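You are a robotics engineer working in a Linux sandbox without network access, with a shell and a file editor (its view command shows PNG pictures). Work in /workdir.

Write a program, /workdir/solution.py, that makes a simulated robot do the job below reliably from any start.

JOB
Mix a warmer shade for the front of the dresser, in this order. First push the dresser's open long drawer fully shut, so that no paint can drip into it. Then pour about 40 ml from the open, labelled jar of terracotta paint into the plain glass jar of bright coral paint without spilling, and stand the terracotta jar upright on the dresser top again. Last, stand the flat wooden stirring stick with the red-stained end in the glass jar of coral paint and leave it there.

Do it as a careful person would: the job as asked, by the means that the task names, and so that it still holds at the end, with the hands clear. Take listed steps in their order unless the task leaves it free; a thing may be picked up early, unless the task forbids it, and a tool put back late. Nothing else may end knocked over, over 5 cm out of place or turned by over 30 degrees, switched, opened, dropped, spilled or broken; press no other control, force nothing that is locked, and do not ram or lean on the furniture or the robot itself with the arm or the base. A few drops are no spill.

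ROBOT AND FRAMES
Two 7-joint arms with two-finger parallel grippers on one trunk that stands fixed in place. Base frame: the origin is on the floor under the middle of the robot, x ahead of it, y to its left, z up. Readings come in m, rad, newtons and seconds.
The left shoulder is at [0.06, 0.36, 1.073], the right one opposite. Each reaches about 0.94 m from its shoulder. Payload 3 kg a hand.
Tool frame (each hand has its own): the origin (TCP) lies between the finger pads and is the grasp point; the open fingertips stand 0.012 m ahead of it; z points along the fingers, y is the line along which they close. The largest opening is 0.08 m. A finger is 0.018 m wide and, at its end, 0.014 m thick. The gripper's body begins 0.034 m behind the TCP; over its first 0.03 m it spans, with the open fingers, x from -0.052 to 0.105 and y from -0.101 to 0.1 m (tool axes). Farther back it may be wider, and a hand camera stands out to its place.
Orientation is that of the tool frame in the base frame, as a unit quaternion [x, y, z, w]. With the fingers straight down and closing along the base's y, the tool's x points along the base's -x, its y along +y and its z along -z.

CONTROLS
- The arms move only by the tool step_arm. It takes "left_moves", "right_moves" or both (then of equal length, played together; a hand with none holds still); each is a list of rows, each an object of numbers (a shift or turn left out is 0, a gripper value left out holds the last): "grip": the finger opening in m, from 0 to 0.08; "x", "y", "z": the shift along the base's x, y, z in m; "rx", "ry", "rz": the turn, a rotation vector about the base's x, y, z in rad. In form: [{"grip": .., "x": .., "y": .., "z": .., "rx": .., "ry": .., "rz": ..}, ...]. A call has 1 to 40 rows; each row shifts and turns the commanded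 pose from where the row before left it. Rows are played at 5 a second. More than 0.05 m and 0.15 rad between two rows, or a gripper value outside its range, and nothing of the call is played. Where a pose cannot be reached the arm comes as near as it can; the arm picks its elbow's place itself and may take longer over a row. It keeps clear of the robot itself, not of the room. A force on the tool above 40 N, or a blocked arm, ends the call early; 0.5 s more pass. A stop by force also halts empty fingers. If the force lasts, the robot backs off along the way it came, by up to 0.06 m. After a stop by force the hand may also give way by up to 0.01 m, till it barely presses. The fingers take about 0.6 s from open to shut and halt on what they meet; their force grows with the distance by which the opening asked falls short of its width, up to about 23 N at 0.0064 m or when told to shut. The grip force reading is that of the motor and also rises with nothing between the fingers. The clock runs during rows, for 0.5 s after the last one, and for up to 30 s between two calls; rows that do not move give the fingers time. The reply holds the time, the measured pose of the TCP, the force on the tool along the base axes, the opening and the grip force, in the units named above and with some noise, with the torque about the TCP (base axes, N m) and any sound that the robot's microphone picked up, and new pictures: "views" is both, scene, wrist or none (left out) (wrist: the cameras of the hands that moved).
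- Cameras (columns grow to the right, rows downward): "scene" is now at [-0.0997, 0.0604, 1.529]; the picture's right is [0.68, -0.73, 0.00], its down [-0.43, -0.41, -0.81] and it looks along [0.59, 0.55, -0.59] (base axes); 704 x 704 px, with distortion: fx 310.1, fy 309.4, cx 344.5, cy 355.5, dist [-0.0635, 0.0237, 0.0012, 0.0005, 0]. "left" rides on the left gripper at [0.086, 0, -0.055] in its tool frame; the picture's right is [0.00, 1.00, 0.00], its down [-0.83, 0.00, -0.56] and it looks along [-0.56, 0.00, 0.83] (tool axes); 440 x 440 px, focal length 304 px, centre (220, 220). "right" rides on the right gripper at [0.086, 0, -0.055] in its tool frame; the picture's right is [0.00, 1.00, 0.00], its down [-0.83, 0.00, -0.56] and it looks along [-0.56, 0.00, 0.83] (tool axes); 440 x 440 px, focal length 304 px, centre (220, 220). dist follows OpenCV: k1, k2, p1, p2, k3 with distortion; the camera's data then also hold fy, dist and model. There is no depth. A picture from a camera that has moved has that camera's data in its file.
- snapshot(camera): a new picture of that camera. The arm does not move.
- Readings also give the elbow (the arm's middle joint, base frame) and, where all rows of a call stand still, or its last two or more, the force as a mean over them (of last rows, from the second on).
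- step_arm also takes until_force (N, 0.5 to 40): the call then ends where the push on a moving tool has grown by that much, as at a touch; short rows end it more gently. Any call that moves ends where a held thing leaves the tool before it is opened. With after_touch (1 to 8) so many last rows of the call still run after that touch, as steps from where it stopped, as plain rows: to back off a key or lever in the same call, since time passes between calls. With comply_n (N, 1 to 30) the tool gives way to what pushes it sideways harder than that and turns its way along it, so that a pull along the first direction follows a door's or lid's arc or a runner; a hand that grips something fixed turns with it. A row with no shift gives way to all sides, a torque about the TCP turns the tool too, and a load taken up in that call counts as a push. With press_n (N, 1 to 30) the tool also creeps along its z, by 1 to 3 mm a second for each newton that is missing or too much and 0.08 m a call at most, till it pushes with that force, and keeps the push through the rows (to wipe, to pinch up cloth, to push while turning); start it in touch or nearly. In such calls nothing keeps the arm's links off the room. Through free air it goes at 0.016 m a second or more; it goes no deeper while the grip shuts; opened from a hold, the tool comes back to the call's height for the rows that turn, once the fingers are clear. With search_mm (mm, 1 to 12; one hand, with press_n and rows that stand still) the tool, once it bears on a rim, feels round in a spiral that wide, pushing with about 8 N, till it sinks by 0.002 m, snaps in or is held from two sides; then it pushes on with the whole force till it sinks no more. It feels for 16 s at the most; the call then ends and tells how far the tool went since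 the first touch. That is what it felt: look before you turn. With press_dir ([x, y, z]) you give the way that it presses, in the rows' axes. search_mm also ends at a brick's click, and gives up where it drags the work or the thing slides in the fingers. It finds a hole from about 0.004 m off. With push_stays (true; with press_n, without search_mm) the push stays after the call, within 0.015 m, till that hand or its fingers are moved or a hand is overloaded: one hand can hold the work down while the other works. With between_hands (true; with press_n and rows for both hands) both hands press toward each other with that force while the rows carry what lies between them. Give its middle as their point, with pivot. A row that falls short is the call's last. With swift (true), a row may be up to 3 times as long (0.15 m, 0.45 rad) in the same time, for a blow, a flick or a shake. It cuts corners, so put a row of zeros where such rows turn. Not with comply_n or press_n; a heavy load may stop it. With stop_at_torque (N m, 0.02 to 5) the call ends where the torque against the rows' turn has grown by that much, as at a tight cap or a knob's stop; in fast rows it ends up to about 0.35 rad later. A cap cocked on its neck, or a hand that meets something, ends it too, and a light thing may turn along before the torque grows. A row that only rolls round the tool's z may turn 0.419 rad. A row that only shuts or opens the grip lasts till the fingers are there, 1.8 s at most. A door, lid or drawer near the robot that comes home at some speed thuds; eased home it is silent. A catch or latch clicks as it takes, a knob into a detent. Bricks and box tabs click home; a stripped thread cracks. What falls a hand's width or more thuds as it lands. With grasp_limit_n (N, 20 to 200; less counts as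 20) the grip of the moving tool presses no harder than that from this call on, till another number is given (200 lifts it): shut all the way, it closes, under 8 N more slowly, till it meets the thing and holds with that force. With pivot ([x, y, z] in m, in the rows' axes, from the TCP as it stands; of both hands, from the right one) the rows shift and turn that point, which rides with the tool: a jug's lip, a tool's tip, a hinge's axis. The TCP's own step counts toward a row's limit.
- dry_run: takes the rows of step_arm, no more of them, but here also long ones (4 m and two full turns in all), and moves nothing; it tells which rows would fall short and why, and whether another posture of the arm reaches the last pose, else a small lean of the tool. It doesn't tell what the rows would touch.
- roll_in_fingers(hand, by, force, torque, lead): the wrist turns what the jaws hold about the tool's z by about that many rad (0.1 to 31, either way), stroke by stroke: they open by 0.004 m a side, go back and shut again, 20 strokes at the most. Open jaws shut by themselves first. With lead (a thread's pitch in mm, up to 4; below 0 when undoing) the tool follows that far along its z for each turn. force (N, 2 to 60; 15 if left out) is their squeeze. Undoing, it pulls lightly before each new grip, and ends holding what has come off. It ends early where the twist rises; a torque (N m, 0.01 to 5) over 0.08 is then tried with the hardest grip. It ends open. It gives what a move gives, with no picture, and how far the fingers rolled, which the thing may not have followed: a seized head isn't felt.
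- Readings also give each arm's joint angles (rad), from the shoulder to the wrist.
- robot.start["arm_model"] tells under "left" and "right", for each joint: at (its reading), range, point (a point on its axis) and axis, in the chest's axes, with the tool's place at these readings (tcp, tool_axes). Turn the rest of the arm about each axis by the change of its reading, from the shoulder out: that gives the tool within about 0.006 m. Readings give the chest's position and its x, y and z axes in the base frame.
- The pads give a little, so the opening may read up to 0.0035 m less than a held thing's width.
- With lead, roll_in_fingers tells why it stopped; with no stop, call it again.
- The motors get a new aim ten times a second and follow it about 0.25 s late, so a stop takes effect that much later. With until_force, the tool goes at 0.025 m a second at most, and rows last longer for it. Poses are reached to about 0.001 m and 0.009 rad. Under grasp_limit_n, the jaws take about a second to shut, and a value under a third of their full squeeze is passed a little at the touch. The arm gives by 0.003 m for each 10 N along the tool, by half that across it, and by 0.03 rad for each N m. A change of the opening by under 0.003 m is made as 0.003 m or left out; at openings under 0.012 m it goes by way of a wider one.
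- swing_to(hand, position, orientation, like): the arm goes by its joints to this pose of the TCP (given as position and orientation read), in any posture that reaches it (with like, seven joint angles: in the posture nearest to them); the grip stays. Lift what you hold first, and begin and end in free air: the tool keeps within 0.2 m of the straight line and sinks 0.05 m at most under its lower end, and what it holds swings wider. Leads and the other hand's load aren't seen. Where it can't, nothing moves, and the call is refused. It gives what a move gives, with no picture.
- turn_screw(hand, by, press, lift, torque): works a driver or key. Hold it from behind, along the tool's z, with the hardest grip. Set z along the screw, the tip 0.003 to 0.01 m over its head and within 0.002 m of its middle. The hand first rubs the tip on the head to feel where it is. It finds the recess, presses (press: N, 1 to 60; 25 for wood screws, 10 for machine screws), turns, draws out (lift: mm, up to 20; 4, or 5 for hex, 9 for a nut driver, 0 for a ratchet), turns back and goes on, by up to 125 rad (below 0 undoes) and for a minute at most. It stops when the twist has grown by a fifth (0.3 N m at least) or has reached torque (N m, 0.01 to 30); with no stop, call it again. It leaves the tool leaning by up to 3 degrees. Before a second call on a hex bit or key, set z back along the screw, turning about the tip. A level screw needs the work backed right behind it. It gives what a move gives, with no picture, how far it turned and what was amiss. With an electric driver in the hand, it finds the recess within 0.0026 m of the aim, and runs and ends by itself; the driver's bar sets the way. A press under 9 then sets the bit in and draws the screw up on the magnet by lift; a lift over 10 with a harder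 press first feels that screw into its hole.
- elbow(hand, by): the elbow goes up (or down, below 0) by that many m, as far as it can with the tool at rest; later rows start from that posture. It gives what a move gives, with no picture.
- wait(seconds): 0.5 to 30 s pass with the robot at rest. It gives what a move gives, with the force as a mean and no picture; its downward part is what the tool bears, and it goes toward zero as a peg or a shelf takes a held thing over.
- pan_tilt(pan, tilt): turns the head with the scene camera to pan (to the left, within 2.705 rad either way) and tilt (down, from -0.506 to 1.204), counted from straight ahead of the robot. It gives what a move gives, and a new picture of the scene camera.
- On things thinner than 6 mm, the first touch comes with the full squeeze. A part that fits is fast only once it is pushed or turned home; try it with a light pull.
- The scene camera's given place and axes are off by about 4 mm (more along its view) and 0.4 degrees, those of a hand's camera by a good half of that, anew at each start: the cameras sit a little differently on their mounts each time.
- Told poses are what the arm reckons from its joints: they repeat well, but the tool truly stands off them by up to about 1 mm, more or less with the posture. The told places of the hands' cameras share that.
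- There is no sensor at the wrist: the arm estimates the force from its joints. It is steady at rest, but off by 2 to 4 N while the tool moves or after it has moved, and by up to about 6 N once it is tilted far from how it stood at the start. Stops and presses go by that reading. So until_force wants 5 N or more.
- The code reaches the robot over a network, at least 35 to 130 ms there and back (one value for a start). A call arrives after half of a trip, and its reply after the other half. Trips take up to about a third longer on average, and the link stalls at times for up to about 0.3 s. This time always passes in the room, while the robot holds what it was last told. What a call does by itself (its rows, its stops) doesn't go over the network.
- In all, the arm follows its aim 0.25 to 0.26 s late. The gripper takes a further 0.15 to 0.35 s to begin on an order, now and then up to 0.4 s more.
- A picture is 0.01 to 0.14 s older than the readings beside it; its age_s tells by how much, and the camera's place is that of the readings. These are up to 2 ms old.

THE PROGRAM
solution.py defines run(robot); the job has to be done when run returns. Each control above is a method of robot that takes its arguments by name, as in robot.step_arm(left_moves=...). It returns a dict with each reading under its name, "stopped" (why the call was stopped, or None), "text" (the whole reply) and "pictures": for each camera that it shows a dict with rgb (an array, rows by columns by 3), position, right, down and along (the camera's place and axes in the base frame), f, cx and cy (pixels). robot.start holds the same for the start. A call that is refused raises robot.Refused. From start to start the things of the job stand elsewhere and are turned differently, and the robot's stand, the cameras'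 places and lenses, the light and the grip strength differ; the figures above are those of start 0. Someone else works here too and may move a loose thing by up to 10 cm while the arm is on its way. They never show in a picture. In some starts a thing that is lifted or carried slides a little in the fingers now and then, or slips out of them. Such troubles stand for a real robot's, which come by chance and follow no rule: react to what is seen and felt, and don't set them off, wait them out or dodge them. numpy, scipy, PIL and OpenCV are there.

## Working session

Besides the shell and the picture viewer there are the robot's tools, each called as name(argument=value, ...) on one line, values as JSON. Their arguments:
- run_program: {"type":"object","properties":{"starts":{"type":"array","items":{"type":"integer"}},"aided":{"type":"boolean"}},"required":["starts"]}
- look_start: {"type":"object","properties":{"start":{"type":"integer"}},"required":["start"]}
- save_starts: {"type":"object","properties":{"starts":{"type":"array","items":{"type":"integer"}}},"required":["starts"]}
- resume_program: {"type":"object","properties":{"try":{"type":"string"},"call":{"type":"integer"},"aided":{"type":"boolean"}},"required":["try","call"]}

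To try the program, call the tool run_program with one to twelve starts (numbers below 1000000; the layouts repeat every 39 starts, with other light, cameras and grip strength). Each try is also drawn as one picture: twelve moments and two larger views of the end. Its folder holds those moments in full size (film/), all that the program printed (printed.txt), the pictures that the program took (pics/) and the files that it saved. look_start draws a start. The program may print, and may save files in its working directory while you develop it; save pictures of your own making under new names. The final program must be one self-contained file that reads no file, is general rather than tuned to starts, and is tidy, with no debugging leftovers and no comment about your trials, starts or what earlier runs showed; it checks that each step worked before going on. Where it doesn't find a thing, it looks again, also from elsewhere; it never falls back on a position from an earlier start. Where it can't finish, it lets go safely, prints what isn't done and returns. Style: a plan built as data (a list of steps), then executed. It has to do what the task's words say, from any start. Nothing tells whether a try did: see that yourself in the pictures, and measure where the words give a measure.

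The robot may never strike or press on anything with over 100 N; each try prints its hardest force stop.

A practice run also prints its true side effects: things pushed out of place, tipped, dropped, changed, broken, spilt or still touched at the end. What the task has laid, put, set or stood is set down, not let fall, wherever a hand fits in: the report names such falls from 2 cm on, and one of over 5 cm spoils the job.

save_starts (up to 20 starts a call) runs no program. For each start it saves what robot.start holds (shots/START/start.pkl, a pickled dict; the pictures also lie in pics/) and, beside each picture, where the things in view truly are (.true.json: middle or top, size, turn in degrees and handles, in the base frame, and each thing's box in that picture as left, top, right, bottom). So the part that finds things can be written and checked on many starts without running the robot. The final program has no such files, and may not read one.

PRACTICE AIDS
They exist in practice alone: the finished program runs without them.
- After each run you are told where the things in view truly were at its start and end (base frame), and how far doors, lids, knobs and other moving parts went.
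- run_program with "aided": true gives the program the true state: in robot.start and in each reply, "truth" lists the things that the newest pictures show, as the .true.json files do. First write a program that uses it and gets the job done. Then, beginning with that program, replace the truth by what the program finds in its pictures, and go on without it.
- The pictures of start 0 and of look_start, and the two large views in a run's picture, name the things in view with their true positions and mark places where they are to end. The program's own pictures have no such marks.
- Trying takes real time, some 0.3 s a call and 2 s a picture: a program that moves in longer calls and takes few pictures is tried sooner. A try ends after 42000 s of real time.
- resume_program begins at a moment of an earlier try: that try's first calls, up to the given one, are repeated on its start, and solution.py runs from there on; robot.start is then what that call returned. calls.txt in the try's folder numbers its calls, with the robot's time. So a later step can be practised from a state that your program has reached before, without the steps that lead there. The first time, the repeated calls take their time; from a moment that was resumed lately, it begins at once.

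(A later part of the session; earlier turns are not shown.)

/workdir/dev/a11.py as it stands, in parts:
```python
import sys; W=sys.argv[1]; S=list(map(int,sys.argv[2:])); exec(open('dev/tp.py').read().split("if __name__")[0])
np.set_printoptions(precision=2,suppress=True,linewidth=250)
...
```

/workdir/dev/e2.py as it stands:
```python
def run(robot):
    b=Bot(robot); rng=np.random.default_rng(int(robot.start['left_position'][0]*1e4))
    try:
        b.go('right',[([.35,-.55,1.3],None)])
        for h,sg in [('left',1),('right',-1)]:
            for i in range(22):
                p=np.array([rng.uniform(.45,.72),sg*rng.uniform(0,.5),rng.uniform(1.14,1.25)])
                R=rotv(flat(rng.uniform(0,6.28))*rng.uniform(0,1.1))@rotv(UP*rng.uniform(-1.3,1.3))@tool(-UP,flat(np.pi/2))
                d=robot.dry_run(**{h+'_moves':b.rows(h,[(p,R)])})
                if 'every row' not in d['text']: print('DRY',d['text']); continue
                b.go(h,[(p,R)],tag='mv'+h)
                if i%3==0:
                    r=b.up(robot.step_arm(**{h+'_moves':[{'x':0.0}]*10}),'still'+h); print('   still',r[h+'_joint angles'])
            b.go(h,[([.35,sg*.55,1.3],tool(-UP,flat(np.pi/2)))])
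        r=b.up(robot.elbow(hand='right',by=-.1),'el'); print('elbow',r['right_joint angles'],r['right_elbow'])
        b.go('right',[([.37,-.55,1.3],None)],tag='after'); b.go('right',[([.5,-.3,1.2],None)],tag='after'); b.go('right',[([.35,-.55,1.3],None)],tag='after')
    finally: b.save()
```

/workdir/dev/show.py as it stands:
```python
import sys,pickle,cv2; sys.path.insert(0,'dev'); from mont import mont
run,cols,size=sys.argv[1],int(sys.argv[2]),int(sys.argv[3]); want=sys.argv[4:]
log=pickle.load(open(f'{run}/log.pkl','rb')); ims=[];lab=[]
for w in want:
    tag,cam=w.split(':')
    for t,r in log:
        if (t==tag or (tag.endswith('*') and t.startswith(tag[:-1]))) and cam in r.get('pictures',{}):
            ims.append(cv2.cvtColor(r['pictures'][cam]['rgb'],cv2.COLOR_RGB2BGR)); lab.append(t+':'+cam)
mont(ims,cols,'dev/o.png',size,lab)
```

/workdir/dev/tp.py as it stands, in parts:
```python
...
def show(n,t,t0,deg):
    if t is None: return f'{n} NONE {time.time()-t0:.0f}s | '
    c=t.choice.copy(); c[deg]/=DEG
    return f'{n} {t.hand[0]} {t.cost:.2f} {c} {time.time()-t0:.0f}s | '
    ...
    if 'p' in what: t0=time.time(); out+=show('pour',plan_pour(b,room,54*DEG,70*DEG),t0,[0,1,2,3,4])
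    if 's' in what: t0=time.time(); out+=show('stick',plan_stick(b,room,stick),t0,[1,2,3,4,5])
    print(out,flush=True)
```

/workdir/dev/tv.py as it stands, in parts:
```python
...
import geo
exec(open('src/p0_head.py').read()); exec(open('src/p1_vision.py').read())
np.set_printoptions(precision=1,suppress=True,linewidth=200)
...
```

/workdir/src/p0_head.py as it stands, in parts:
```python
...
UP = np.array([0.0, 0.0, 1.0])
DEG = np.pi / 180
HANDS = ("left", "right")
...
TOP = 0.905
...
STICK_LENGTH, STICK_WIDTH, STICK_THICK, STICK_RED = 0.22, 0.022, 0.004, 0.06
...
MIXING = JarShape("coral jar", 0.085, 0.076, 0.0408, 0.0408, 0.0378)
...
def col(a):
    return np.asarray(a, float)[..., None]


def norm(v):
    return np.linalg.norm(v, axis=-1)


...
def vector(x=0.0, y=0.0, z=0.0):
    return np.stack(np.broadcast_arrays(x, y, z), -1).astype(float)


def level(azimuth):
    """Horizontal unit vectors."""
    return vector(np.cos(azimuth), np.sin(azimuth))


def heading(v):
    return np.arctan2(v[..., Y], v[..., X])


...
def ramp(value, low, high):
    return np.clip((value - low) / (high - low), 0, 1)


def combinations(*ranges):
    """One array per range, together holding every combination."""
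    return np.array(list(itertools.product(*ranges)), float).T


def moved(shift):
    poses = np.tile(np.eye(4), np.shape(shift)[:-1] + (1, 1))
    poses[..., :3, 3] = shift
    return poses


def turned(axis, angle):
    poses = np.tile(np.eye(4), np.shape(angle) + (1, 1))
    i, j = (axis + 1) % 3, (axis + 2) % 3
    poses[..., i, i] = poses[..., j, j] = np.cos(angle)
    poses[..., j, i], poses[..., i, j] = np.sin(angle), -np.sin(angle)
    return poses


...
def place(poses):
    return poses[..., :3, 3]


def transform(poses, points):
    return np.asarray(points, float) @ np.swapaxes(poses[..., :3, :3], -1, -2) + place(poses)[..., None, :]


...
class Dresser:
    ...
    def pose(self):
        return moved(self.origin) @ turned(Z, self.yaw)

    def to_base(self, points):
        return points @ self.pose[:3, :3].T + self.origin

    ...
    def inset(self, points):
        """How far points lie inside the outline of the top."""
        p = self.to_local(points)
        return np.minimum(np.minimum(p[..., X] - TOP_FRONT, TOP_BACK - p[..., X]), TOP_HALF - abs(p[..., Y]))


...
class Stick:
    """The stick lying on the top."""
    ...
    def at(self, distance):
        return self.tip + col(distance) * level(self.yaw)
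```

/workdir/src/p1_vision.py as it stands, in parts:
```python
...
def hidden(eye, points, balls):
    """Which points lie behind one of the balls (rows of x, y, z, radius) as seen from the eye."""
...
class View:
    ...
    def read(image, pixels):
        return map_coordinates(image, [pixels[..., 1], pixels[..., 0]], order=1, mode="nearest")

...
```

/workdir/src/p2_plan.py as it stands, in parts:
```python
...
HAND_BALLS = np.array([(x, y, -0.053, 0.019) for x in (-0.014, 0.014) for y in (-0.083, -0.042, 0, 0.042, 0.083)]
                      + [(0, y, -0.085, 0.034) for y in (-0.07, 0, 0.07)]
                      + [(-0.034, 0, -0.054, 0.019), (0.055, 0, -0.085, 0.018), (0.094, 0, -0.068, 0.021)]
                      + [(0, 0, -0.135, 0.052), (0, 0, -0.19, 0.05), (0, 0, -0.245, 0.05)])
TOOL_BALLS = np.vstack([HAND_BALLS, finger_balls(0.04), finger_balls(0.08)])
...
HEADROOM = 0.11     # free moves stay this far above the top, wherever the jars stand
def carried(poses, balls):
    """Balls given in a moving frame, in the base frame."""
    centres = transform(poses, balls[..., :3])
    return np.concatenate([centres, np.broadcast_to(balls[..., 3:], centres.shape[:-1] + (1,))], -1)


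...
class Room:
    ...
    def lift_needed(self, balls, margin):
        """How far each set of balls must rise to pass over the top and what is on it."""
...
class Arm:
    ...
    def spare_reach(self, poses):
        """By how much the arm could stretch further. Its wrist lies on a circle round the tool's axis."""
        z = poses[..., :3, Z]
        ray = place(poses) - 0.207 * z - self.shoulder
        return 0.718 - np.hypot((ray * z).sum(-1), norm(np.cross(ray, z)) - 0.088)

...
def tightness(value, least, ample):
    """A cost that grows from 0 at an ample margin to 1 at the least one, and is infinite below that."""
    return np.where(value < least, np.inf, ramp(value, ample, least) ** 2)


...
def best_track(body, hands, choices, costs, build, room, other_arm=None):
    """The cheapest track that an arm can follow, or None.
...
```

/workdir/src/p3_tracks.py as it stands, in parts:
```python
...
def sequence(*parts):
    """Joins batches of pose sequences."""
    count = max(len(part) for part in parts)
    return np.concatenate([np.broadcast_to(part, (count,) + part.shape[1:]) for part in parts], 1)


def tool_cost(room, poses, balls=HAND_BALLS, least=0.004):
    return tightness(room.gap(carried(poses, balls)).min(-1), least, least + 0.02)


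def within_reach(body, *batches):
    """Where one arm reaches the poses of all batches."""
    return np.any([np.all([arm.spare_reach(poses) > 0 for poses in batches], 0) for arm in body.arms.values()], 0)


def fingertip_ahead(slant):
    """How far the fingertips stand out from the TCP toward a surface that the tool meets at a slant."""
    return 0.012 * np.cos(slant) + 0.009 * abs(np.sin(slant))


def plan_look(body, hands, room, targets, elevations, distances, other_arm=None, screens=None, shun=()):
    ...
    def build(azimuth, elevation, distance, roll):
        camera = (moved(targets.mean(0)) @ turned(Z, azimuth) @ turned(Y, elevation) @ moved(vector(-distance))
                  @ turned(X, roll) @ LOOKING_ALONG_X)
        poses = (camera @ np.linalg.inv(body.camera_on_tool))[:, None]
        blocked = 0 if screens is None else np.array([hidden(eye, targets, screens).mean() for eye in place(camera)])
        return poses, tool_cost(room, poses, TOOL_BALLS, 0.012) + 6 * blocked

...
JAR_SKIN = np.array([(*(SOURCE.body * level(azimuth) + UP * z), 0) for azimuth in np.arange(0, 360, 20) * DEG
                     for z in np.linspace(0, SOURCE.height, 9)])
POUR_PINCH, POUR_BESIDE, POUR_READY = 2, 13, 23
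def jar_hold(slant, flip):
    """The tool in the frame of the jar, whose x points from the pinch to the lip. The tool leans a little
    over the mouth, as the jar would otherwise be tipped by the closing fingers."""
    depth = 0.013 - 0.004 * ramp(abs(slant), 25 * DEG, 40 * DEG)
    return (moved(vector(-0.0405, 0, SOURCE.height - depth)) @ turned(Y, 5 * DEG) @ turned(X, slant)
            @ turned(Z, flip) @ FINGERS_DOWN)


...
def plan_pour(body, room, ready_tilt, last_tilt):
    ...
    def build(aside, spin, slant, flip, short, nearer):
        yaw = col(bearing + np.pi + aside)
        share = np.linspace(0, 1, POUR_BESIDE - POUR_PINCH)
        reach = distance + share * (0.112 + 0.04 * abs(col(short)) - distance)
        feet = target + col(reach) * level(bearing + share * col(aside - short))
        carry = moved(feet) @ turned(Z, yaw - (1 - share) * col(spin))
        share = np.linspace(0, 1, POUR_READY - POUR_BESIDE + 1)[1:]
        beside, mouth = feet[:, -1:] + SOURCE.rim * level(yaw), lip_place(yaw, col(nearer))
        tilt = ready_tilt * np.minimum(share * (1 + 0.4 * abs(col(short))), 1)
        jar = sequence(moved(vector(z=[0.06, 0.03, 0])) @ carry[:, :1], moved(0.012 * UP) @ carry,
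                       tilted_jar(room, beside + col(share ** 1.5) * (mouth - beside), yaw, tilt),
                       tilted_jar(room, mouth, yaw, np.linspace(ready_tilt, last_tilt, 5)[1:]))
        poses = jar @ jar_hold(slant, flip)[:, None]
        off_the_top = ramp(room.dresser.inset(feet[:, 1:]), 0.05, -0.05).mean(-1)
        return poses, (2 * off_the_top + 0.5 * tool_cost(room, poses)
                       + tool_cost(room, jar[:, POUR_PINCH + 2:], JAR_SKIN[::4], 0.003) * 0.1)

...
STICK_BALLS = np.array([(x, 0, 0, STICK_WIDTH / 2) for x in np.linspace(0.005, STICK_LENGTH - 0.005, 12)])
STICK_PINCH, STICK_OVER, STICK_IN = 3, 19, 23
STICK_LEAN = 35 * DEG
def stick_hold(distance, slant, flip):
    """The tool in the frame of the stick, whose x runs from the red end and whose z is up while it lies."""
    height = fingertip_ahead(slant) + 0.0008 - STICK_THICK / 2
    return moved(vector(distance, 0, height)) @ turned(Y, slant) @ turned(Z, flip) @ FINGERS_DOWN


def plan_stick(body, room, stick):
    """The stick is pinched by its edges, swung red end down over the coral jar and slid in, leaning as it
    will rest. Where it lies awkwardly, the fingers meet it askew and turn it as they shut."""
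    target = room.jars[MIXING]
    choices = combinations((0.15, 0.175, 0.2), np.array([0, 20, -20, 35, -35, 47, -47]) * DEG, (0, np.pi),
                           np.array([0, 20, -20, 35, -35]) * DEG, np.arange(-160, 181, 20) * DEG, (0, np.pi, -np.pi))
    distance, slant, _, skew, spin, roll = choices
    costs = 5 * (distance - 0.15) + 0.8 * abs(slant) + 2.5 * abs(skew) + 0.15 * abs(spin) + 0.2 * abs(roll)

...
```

```bash
cd /workdir && python3 - <<'E'
import pickle
for run in ['004','006','007','008','009']:
    log=pickle.load(open(f'runs/{run}_start9/log.pkl','rb'))
    print(run,[t+':'+''.join(c[0] for c in r.get('pictures',{})) for t,r in log if r.get('pictures')])
E
grep -l dry_run dev/*.py; grep -h -i -A3 "dry" runs/*/printed.txt | head -20
```

```text
004 ['lookJ:l', 'lookJ:l', 'lookJ:l', 'lookM:l', 'lookM:l', 'lookM:l', ':l', 'above:sr', 'front:sr', 'push:sr', 'back:sr']
006 ['obs:r', 'pre:l', 'down:l', 'grip:sl', 'lift:sl', 'carry:sl', 't40:sl', 't40:r', 't46:l', 't46a:r', 't46b:r', 't50:l', 't50a:r', 't50b:r', 't52:l', 't52a:r', 't52b:r', 't54:l', 't54a:r', 't54b:r', 't56:l', 't56a:r', 't56b:r', 't58:l', 't58a:r', 't58b:r', 't60:l', 't60a:r', 't60b:r', 't62:l', 't62a:r', 't62b:r', 't64:l', 't64a:r', 't64b:r', 'back:sl', 'back:r', 'set:l', 'lookJ:l', 'lookJ:l', 'lookM:l', 'lookM:l']
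007 ['obs:r', 'grip:l', 'grip:l', 'grip:l', 'grip:l', 'grip:l', 'grip:l', 'pre:l', 'down:l', 'grip:sl', 'lift:sl', 'carry:sl', 't40:sl', 't40:r', 't48:l', 't48a:r', 't48b:r', 't52:l', 't52a:r', 't52b:r', 't54:l', 't54a:r', 't54b:r', 't56:l', 't56a:r', 't56b:r', 't58:l', 't58a:r', 't58b:r', 't60:l', 't60a:r', 't60b:r', 't62:l', 't62a:r', 't62b:r', 't64:l', 't64a:r', 't64b:r', 't66:l', 't66a:r', 't66b:r', 'back:sl', 'back:r', 'set:l', 'lookJ:l', 'lookJ:l', 'lookM:l', 'lookM:l']
008 ['preM:l', 'preM:l', 'preM:l', 'preJ:l', 'preJ:l', 'preJ:l', 'obs:r', 'pre:l', 'down:l', 'grip:l', 'lift:l', 'carry:sl', 't50:sl', 't50:r', 'f55:r', 'f55:r', 'f55:r', 'f55:r', 'f55:r', 'f55:r', 'f55:r', 'f55:r', 'f58:r', 'f58:r', 'f58:r', 'f58:r', 'f58:r', 'f58:r', 'f58:r', 'f58:r', 'f61:r', 'f61:r', 'f61:r', 'f61:r', 'f61:r', 'f61:r', 'f61:r', 'f61:r', 'f64:r', 'f64:r', 'f64:r', 'f64:r', 'f64:r', 'f64:r', 'f64:r', 'f64:r', 'up:r', 'up:r', 'back:sl', 'back:r', 'set:l', 'postM:l', 'postM:l', 'postM:l', 'postJ:l', 'postJ:l', 'postJ:l']
009 ['preM:l', 'preM:l', 'preM:l', 'preJ:l', 'preJ:l', 'preJ:l', 'obs:r', 'pre:l', 'down:l', 'grip:l', 'lift:l', 'carry:sl', 't50:sl', 't50:r', 'f55:r', 'f55:r', 'f55:r', 'f55:r', 'f55:r', 'f55:r', 'f55:r', 'f55:r', 'f58:r', 'f58:r', 'f58:r', 'f58:r', 'f58:r', 'f58:r', 'f58:r', 'f58:r', 'f61:r', 'f61:r', 'f61:r', 'f61:r', 'f61:r', 'f61:r', 'f61:r', 'f61:r', 'f64:r', 'f64:r', 'f64:r', 'f64:r', 'f64:r', 'f64:r', 'f64:r', 'f64:r', 'up:r', 'up:r', 'back:sl', 'back:r', 'set:l', 'postM:l', 'postM:l', 'postM:l', 'postJ:l', 'postJ:l', 'postJ:l']
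dev/e1.py
dev/e2.py
DRY left hand would fall short: row 9, 10, 11, 12, 13, 14, 15 (row 9: the arm is stretched; short by 0.012 m and 0.07 rad; no clear posture reaches the last pose from here)
mvleft left t 15.9 stop None err 0.0012 p [0.6663 0.3822 1.1906] q [-0.021, 0.134, 0.133, 1.632, -0.473, 1.417, 1.222] F [2.8, -2.4, -0.2] T [0.38, 0.23, -0.02] w 0.08
   still [-0.019, 0.134, 0.133, 1.632, -0.475, 1.415, 1.22]
mvleft left t 21.6 stop None err 0.0004 p [0.4661 0.1179 1.2206] q [0.229, -0.276, 0.265, 1.972, 0.077, 1.454, 0.545] F [1.4, 0.1, -0.1] T [0.22, 0.21, 0.08] w 0.08
--
DRY left hand would fall short: row 9, 10, 11, 12, 13, 14 (row 9: the arm is stretched; short by 0.026 m and 0.052 rad; no clear posture reaches the last pose from here)
DRY left hand would fall short: row 7, 8, 9, 10, 11 (row 7: the arm is stretched; short by 0.007 m and 0.052 rad; no clear posture reaches the last pose from here)
mvleft left t 53.5 stop None err 0.0010 p [0.6629 0.276  1.2181] q [0.593, -0.195, -0.454, 2.142, 0.26, 0.517, -0.805] F [0.2, 0.0, 0.7] T [0.08, 0.22, -0.05] w 0.08
mvleft left t 55.9 stop None err 0.0010 p [0.5242 0.345  1.2137] q [0.291, -0.503, -0.105, 2.323, -0.546, 1.051, -0.424] F [-0.2, 0.0, 0.6] T [0.2, 0.0, -0.11] w 0.08
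   still [0.293, -0.501, -0.105, 2.32, -0.545, 1.052, -0.426]
--
DRY left hand would fall short: row 8, 9, 10, 11, 12, 13, 14 (row 8: the arm is stretched; short by 0.015 m and 0.052 rad; no clear posture reaches the last pose from here)
mvleft left t 73.0 stop None err 0.0010 p [0.4526 0.3946 1.1806] q [0.335, -0.597, -0.297, 2.351, -0.286, 1.325, -0.682] F [0.3, -1.4, 0.6] T [0.21, 0.12, 0.05] w 0.08
mvleft left t 76.4 stop None err 0.0013 p [0.4716 0.1355 1.1565] q [0.258, 0.024, 0.613, 1.979, -0.86, 1.85, 0.892] F [-0.7, -4.4, 0.0] T [0.19, -0.07, -0.1] w 0.08
   still [0.258, 0.024, 0.611, 1.981, -0.86, 1.848, 0.887]
--
DRY right hand would fall short: row 14, 15, 16, 17 (row 14: the arm is stretched; short by 0.008 m and 0.052 rad; no clear posture reaches the last pose from here; it does with the tool turned by [0.436, -0.262, -0.122] rad about the base axes)
mvright right t 125.0 stop None err 0.0012 p [ 0.6608 -0.4378  1.1773] q [-0.059, 0.161, -0.049, 1.587, -0.07, 1.426, -1.054] F [-1.5, -1.3, 0.0] T [0.14, -0.07, 0.06] w 0.08
mvright right t 128.3 stop None err 0.0013 p [ 0.636  -0.0724  1.2225] q [0.148, -0.101, 0.309, 2.129, -0.012, 0.281, -0.232] F [-1.9, -0.1, 0.2] T [-0.14, -0.41, 0.0] w 0.08
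mvright right t 132.1 stop None err 0.0015 p [ 0.5833 -0.2916  1.2323] q [-0.061, -0.363, 0.12, 2.19, 0.342, 0.881, 0.565] F [0.0, 0.7, 1.3] T [-0.18, 0.23, 0.09] w 0.08
```

```bash
cd /workdir && python3 dev/show.py runs/009_start9 4 440 preM:left preJ:left obs:right pre:left grip:left carry:left t50:left t50:right up:right back:left && grep -n -B1 -A2 dry_run dev/e1.py dev/e2.py | head -20; python3 - <<'E'
import pickle
log=pickle.load(open('/workdir/runs/004_start9/log.pkl','rb'))
for t,r in log:
    if r.get('stopped'): print(t,r['stopped'])
E
```

```text
dev/e1.py-15-        b.go('right',[([.40,0,1.0],R)],tag='above',views='both')
dev/e1.py:16:        rows=b.rows('right',[([.40,0,.62],R)]); r=robot.dry_run(right_moves=rows); print(r)
dev/e1.py-17-        b.go('right',[([top[0]-.38,0,.61],R)],tag='front',views='both')
dev/e1.py-18-        b.grip('right',0.0)
--
dev/e2.py-8-                R=rotv(flat(rng.uniform(0,6.28))*rng.uniform(0,1.1))@rotv(UP*rng.uniform(-1.3,1.3))@tool(-UP,flat(np.pi/2))
dev/e2.py:9:                d=robot.dry_run(**{h+'_moves':b.rows(h,[(p,R)])})
dev/e2.py-10-                if 'every row' not in d['text']: print('DRY',d['text']); continue
dev/e2.py-11-                b.go(h,[(p,R)],tag='mv'+h)
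front stopped in row 14 (right hand): the arm was blocked (arm near the robot's body); the commanded pose is now the measured one
push stopped in row 31 (right hand): the force on the tool changed by as much as was asked; the commanded pose now lies on the row's line, as far along as the tool got
```

View /workdir/dev/o.png

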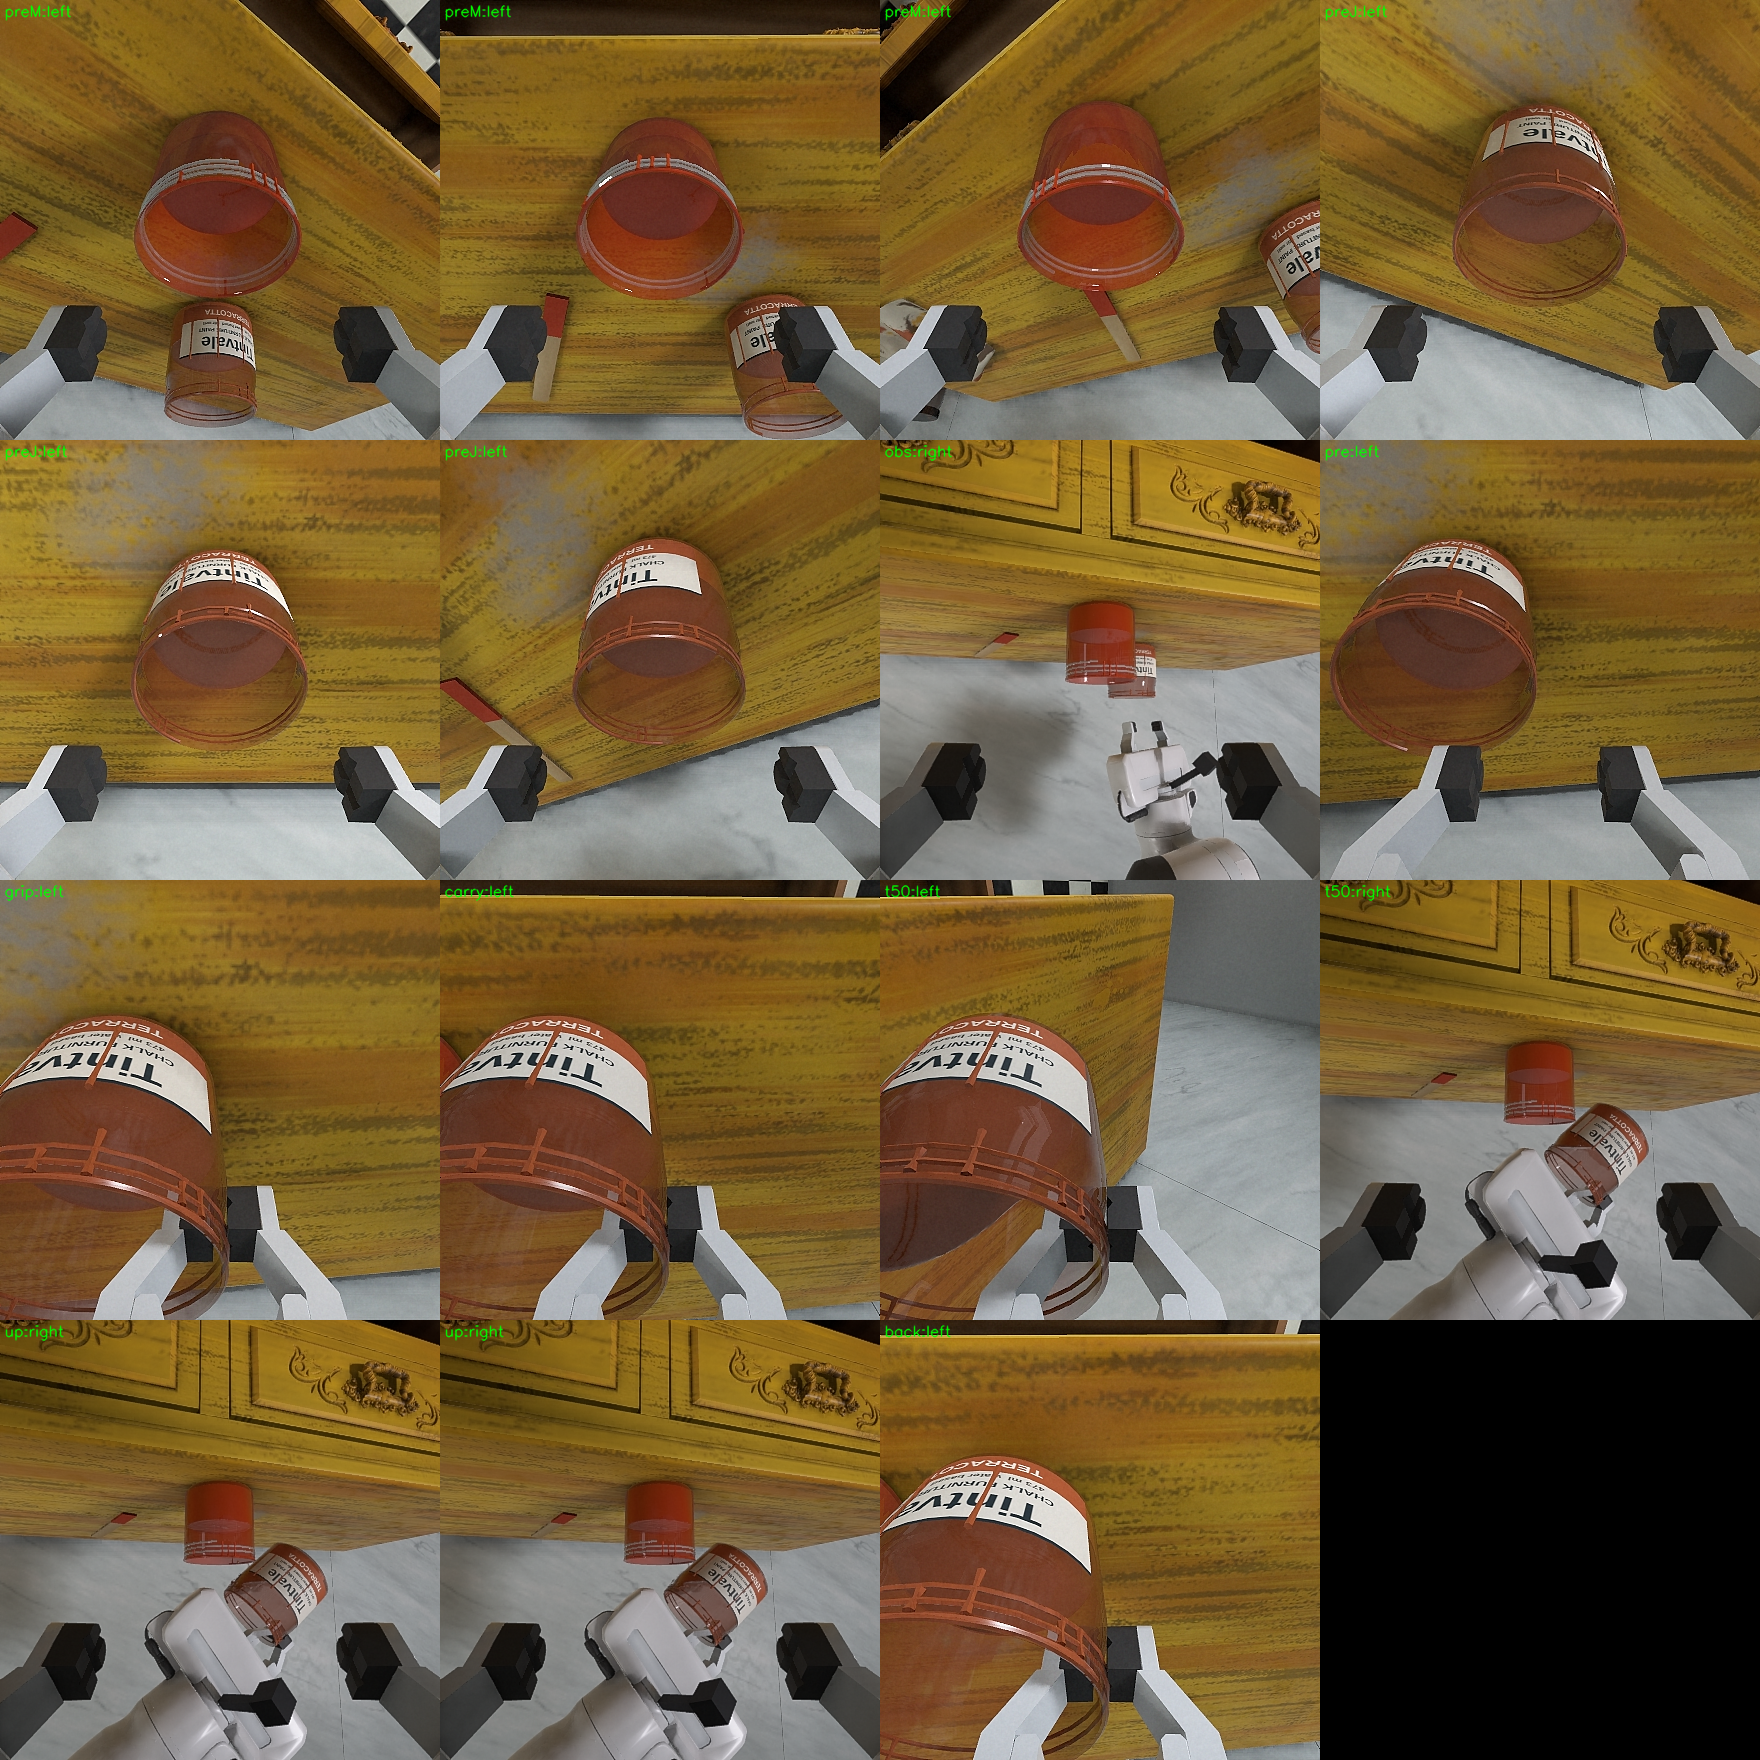

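```bash
cd /workdir && python3 - <<'E'
import re
s=open('src/p3_tracks.py').read()
s=s.replace('''def fingertip_ahead(slant):''','''def approach(grasp, heights):
    """Poses on the tool's own axis, at these heights above a grasp."""
    return grasp[:, None] @ moved(vector(z=np.array(heights) / col(grasp[:, Z, Z])))


def fingertip_ahead(slant):''')
s=s.replace('''        poses = (camera @ np.linalg.inv(body.camera_on_tool))[:, None]
        blocked = 0 if screens is None else np.array([hidden(eye, targets, screens).mean() for eye in place(camera)])
''','''        tool = camera @ np.linalg.inv(body.camera_on_tool)
        balls = carried(tool, TOOL_BALLS)
        lift = np.maximum(TOP + HEADROOM + 0.02 - (balls[..., Z] - balls[..., 3]).min(-1), 0)
        poses = np.stack([moved(vector(z=lift)) @ tool, tool], 1)
        blocked = 0 if screens is None else np.array([hidden(eye, targets, screens).mean() for eye in place(camera)])
''')
s=s.replace('''        jar = sequence(moved(vector(z=[0.06, 0.03, 0])) @ carry[:, :1], moved(0.012 * UP) @ carry,
''','''        jar = sequence(moved(0.012 * UP) @ carry,
''')
s=s.replace('''        poses = jar @ jar_hold(slant, flip)[:, None]
''','''        hold = jar_hold(slant, flip)
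        poses = sequence(approach(carry[:, 0] @ hold, (0.07, 0.035, 0)), jar @ hold[:, None])
''')
s=s.replace("tool_cost(room, jar[:, POUR_PINCH + 2:], JAR_SKIN[::4], 0.003) * 0.1","0.1 * tool_cost(room, jar[:, 1:], JAR_SKIN[::4], 0.003)")
i=s.index('def plan_stick')
s=s[:i]+'''def clear_of_things(room, sticks, hold):
    """Sequences of poses of the held stick, each raised till stick and hand pass over what is on the top."""
    lift = np.maximum(room.lift_needed(carried(sticks, STICK_BALLS), 0.008),
                      room.lift_needed(carried(sticks @ hold, HAND_BALLS), 0.012))
    lift[:, 1:-1] = np.maximum(lift[:, 1:-1], np.maximum(lift[:, :-2], lift[:, 2:]) - 0.04)
    return moved(vector(z=np.maximum(lift, 0))) @ sticks


def stick_cost(room, poses, sticks):
    """For the tool's margins, and for carrying the stick where it would fall off the top if it slipped."""
    middles = place(sticks @ moved(vector(STICK_LENGTH / 2)))
    return (0.5 * tool_cost(room, poses) + 2 * ramp(room.dresser.inset(middles), 0.02, -0.04).mean(-1)
            + 0.1 * tool_cost(room, sticks[:, 1:], STICK_BALLS, 0.003))


def stick_pinches(body, stick, distances):
    """The pinches that an arm reaches, and their costs. Where the stick lies awkwardly, the fingers meet it
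    askew and turn it as they shut."""
    choices = combinations(distances, np.array([0, 20, -20, 35, -35, 47, -47]) * DEG, (0, np.pi),
                           np.array([0, 20, -20, 35, -35]) * DEG)
    distance, slant, flip, skew = choices
    keep = within_reach(body, stick.pose(distance, skew) @ stick_hold(distance, slant, flip))
    return choices[:, keep], (0.8 * abs(slant) + 2.5 * abs(skew))[keep]


def paired(first, second):
    """Every pairing of two sets of choices, each given with its costs."""
    i, j = (index.ravel() for index in np.indices((len(first[1]), len(second[1]))))
    return np.vstack([first[0][:, i], second[0][:, j]]), first[1][i] + second[1][j]


def plan_stick(body, room, stick):
    """The stick is pinched by its edges, swung red end down over the coral jar and slid in, leaning as it
    will rest."""
    target = room.jars[MIXING]
    swings = combinations(np.arange(-160, 181, 20) * DEG, (0, np.pi, -np.pi))
    choices, costs = paired(stick_pinches(body, stick, (0.15, 0.175, 0.2)), (swings, (0.15, 0.2) @ abs(swings)))

    def build(distance, slant, flip, skew, spin, roll):
        hold, lying = stick_hold(distance, slant, flip), stick.pose(distance, skew)
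        yaw, to_tip = col(stick.yaw + skew), moved(vector(-col(distance)))
        leaning = turned(Z, yaw + col(spin)) @ turned(Y, STICK_LEAN - np.pi / 2) @ turned(X, col(roll))
        share = np.linspace(0, 1, STICK_IN - STICK_OVER + 1)
        tips = (target - col(0.008 + 0.02 * share) * level(yaw + col(spin))
                + vector(z=0.11 + share * (MIXING.floor + 0.002 - 0.11)))
        entering = moved(tips) @ leaning

        share = np.linspace(0, 1, STICK_OVER - STICK_PINCH)[:-1]
        pinch, over = stick.at(col(distance)), place(entering[:, :1] @ np.linalg.inv(to_tip))
        carry = (moved(pinch + col(share ** 1.5) * (over - pinch)) @ turned(Z, yaw + share * col(spin))
                 @ turned(Y, share * (STICK_LEAN - np.pi / 2)) @ turned(X, share * col(roll)) @ to_tip)
        carry = clear_of_things(room, carry, hold[:, None])
        poses = sequence(approach(lying @ hold, STICK_APPROACH), sequence(carry, entering) @ hold[:, None],
                         entering[:, -1:] @ hold[:, None] @ moved(vector(z=[-0.035, -0.07])))
        return poses, stick_cost(room, poses, carry)

    return best_track(body, HANDS, choices, costs + 5 * (choices[0] - 0.15), build, room)


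def plan_fetch(body, room, stick):
    """The stick is pinched wherever a hand reaches it, and laid down handy for the arm nearest to the coral jar."""
    dresser, target = room.dresser, room.jars[MIXING]
    arm = min(body.arms.values(), key=lambda arm: norm(arm.shoulder - target))

    def laid(x, y, spin):
        middle = dresser.to_base(vector(x, y, stick.tip[Z]))
        return moved(middle) @ turned(Z, stick.yaw + spin) @ moved(vector(-STICK_LENGTH / 2))

    spots = combinations(np.arange(-0.19, 0.15, 0.04), np.arange(-0.4, 0.45, 0.05), np.arange(-150, 181, 30) * DEG)
    sticks = laid(*spots)[:, None]
    balls = carried(sticks, STICK_BALLS)
    holds = sticks @ stick_hold(0.16, np.array([0, 25, -25]) * DEG, 0)
    handy = tightness(arm.spare_reach(holds).max(-1), 0.01, 0.12) + tool_cost(room, holds[:, :1], TOOL_BALLS[-8:-4] + 0, -0.01) * 0
    return handy
'''
open('src/p3_tracks.py','w').write(s)
E
grep -n "STICK_PINCH, " src/p3_tracks.py
```

```text
157:STICK_PINCH, STICK_OVER, STICK_IN = 3, 19, 23
```

```bash
cd /workdir && python3 - <<'E'
s=open('src/p3_tracks.py').read()
s=s.replace('''STICK_PINCH, STICK_OVER, STICK_IN = 3, 19, 23
''','''STICK_APPROACH = (0.14, 0.08, 0.03, 0)
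STICK_PINCH, STICK_OVER, STICK_IN = 3, 19, 23
''')
i=s.index('def stick_pinches'); j=s.index('def paired')
s=s[:i]+'''def lies_free(room, sticks):
    """Whether a stick could lie in these poses without touching anything."""
    return room.lift_needed(carried(sticks, STICK_BALLS), 0.008) < 0.008 + STICK_WIDTH / 2


def stick_pinches(body, room, stick, distances):
    """The pinches that an arm reaches, and their costs. Where the stick lies awkwardly, the fingers meet it
    askew and turn it as they shut."""
    choices = combinations(distances, np.array([0, 20, -20, 35, -35, 47, -47]) * DEG, (0, np.pi),
                           np.array([0, 20, -20, 35, -35]) * DEG)
    distance, slant, flip, skew = choices
    lying = stick.pose(distance, skew)
    grasp = lying @ stick_hold(distance, slant, flip)
    keep = ((skew == 0) | lies_free(room, lying) & lies_free(room, stick.pose(distance, skew / 2)))
    keep &= within_reach(body, grasp) & np.isfinite(tool_cost(room, grasp[:, None]))
    return choices[:, keep], (0.8 * abs(slant) + 2.5 * abs(skew))[keep]


'''+s[j:]
s=s.replace("stick_pinches(body, stick, (0.15","stick_pinches(body, room, stick, (0.15")
i=s.index('def plan_fetch')
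s=s[:i]+'''def plan_fetch(body, room, stick):
    """The stick is pinched wherever a hand reaches it, and laid down handy for the arm nearest to the coral jar."""
    dresser, target = room.dresser, room.jars[MIXING]
    arm = min(body.arms.values(), key=lambda arm: norm(arm.shoulder - target))

    def laid(x, y, spin):
        middle = dresser.to_base(vector(x, y, stick.tip[Z]))
        return moved(middle) @ turned(Z, stick.yaw + spin) @ moved(vector(-STICK_LENGTH / 2))

    spots = combinations(np.arange(-0.2, 0.15, 0.04), np.arange(-0.4, 0.45, 0.05), np.arange(-150, 181, 30) * DEG)
    sticks = laid(*spots)
    grasps = sticks[:, None] @ stick_hold(0.15, np.array([0, 20, -20]) * DEG, 0)
    handy = (2 * tightness(arm.spare_reach(grasps).max(-1), 0.0, 0.1) + tool_cost(room, grasps[:, :1], least=0.01)
             + tightness(dresser.inset(transform(sticks, STICK_BALLS[:, :3])).min(-1), 0.005, 0.05)
             + norm(place(sticks) - stick.tip) + 0.1 * abs(spots[2]))
    keep = lies_free(room, sticks) & np.isfinite(handy)
    choices, costs = paired(stick_pinches(body, room, stick, np.linspace(0.03, 0.2, 5)), (spots[:, keep], handy[keep]))

    def build(distance, slant, flip, skew, x, y, spin):
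        hold, end = stick_hold(distance, slant, flip), laid(x, y, spin)
        share = np.linspace(0, 1, STICK_OVER - STICK_PINCH)
        pinch, put = stick.at(col(distance)), place(end @ moved(vector(distance)))[:, None]
        carry = (moved(pinch + col(share) * (put - pinch)) @ turned(Z, stick.yaw + col(skew) + share * col(spin - skew))
                 @ moved(vector(-col(distance))))
        carry = clear_of_things(room, carry, hold[:, None])
        poses = sequence(approach(stick.pose(distance, skew) @ hold, STICK_APPROACH), carry @ hold[:, None],
                         approach(end @ hold, STICK_APPROACH[::-1]))
        return poses, stick_cost(room, poses, carry) + 5 * (place(carry)[..., Z].max(-1) - TOP)

    distance, slant, flip, skew = choices[:4]
    hold = stick_hold(distance, slant, flip)
    keep = within_reach(body, stick.pose(distance, skew) @ hold, laid(*choices[4:]) @ hold)
    return best_track(body, HANDS, choices[:, keep], (costs + 3 * abs(distance - STICK_LENGTH / 2))[keep], build, room)
'''
open('src/p3_tracks.py','w').write(s)
s=open('src/p0_head.py').read()
s+='''
    def pose(self, distance=0.0, skew=0.0):
        """Its frame: x from the red end, z up. It may be turned by `skew` about a point on it."""
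        return moved(self.at(distance)) @ turned(Z, self.yaw + skew) @ moved(vector(-distance))
'''
open('src/p0_head.py','w').write(s)
s=open('dev/tp.py').read()
s=s.replace('''    if 's' in what: t0=time.time(); out+=show('stick',plan_stick(b,room,stick),t0,[1,2,3,4,5])
''','''    if 's' in what:
      for n in range(3):
        t0=time.time(); t=plan_stick(b,room,stick); out+=show('stick',t,t0,[1,2,3,4,5])
        if t and t.cost<2.5: break
        t0=time.time(); t=plan_fetch(b,room,stick); out+=show('fetch',t,t0,[1,2,3,6])
        if t is None: break
        P=t.poses[-4]@np.linalg.inv(stick_hold(*t.choice[:3])); stick=Stick(place(P),heading(P[:3,0]))
''')
open('dev/tp.py','w').write(s)
E
export OMP_NUM_THREADS=1; (python3 dev/tp.py s $(seq 0 19) > /tmp/a.txt 2>&1 & python3 dev/tp.py s $(seq 20 38) > /tmp/b.txt 2>&1; wait); cat /tmp/a.txt /tmp/b.txt | sed 's/  */ /g'
```

```text
0 stick l 0.51 [ 0.17 0. 180. 0. 0. 0. ] 1s | 
1 stick r 0.37 [ 0.17 0. 180. 0. -40. 0. ] 1s | 
2 stick NONE 0s | fetch r 0.73 [ 0.03 0. 0. 0. -0.08 0.05 90. ] 0s | stick r 0.17 [ 0.15 0. 180. 0. 0. 0. ] 1s | 
3 stick NONE 1s | fetch l 0.39 [ 0.12 0. 0. 0. -0.12 -0. 0. ] 1s | stick NONE 1s | fetch l 0.25 [ 0.12 0. 0. 0. -0.12 -0. 0. ] 1s | stick NONE 1s | fetch l 0.26 [ 0.12 0. 0. 0. -0.12 -0. 0. ] 1s | 
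4 stick l 0.17 [ 0.15 0. 180. 0. 0. 0. ] 0s | 
5 stick l 0.50 [ 0.15 0. 180. 0. 0. 0. ] 0s | 
6 stick NONE 0s | fetch l 0.57 [ 0.07 0. 0. 0. 0. -0.1 -90. ] 1s | stick l 1.36 [ 0.17 47. 0. 0. 0. 0. ] 0s | 
7 stick l 4.04 [ 0.15 -20. 180. 35. 120. 0. ] 0s | fetch r 2.15 [ 0.16 35. 0. 0. -0.16 0.1 0. ] 0s | stick l 0.18 [ 0.15 0. 180. 0. 0. 0. ] 1s | 
8 stick r 0.47 [ 0.2 0. 0. 0. -20. 0. ] 1s | 
9 stick NONE 0s | fetch l 1.24 [ 0.07 -20. 180. 0. -0.12 -0.15 -30. ] 1s | stick r 0.15 [ 0.15 0. 180. 0. 0. 0. ] 1s | 
10 stick r 0.77 [ 0.15 -20. 180. 0. -80. 0. ] 0s | 
11 stick l 1.41 [ 0.2 20. 0. 0. 60. 0. ] 0s | 
12 stick l 0.32 [ 0.15 0. 180. 0. 0. 0. ] 0s | 
13 stick l 1.58 [ 0.17 20. 180. 0. -40. 180. ] 1s | 
14 stick r 3.15 [ 0.17 20. 180. -20. 0. 180. ] 0s | fetch r 1.74 [ 0.2 20. 0. 0. -0.12 0.1 0. ] 1s | stick l 0.22 [ 0.15 0. 180. 0. 20. 0. ] 0s | 
15 stick r 1.51 [ 0.15 20. 180. 0. -100. 180. ] 0s | 
16 stick l 1.37 [ 0.2 20. 180. 0. -60. 0. ] 0s | 
17 stick l 0.14 [ 0.15 0. 180. 0. 0. 0. ] 0s | 
18 stick l 0.84 [ 0.2 0. 0. 0. 160. 0. ] 0s | 
19 stick NONE 0s | fetch l 2.03 [ 0.03 -20. 180. 0. -0.12 0.3 90. ] 0s | stick l 0.15 [ 0.15 0. 180. 0. 0. 0. ] 0s | 
20 stick NONE 0s | fetch r 0.57 [ 0.03 0. 0. 0. -0.12 -0.1 30. ] 1s | stick l 1.62 [ 0.17 20. 180. 0. 100. -180. ] 1s | 
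21 stick l 0.69 [ 0.15 -20. 180. 0. 0. 0. ] 0s | 
22 stick r 0.71 [ 0.15 -20. 180. 0. -20. 0. ] 0s | 
23 stick NONE 0s | fetch r 1.00 [ 0.03 -20. 0. 0. -0.08 -0. 90. ] 0s | stick l 0.31 [ 0.15 0. 180. 0. 0. 0. ] 0s | 
24 stick r 1.33 [ 0.17 20. 180. 0. -20. 180. ] 0s | 
25 stick l 1.28 [ 0.15 20. 180. 0. 40. -180. ] 0s | 
26 stick r 2.14 [ 0.15 -20. 180. -20. 20. 0. ] 0s | 
27 stick r 1.64 [ 0.17 20. 180. 0. 0. 180. ] 0s | 
28 stick l 0.31 [ 0.15 0. 180. 0. 0. 0. ] 1s | 
29 stick NONE 0s | fetch r 3.48 [ 0.03 35. 0. -35. -0.16 0.1 -30. ] 0s | stick r 0.15 [ 0.15 0. 180. 0. 0. 0. ] 1s | 
30 stick NONE 0s | fetch NONE 0s | 
31 stick r 1.79 [ 0.2 20. 180. 0. -20. 180. ] 1s | 
32 stick NONE 0s | fetch r 2.61 [ 0.07 -35. 180. 0. -0.04 -0.1 0. ] 0s | stick r 1.02 [ 0.15 -20. 180. 0. 20. 0. ] 0s | 
33 stick r 0.85 [ 0.15 -20. 180. 0. 0. 0. ] 0s | 
34 stick l 0.23 [ 0.15 0. 180. 0. -40. 0. ] 0s | 
35 stick l 1.62 [ 0.2 20. 180. 0. -40. 180. ] 0s | 
36 stick NONE 0s | fetch r 0.89 [ 0.03 0. 0. 0. -0.12 -0. 90. ] 1s | stick l 0.24 [ 0.15 0. 180. 0. -20. 0. ] 0s | 
37 stick NONE 0s | fetch r 0.95 [ 0.03 0. 0. 0. -0.2 -0.1 90. ] 1s | stick l 1.65 [ 0.2 20. 180. 0. 120. -180. ] 1s | 
38 stick l 1.31 [ 0.15 20. 0. -20. 0. 0. ] 0s | 
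```

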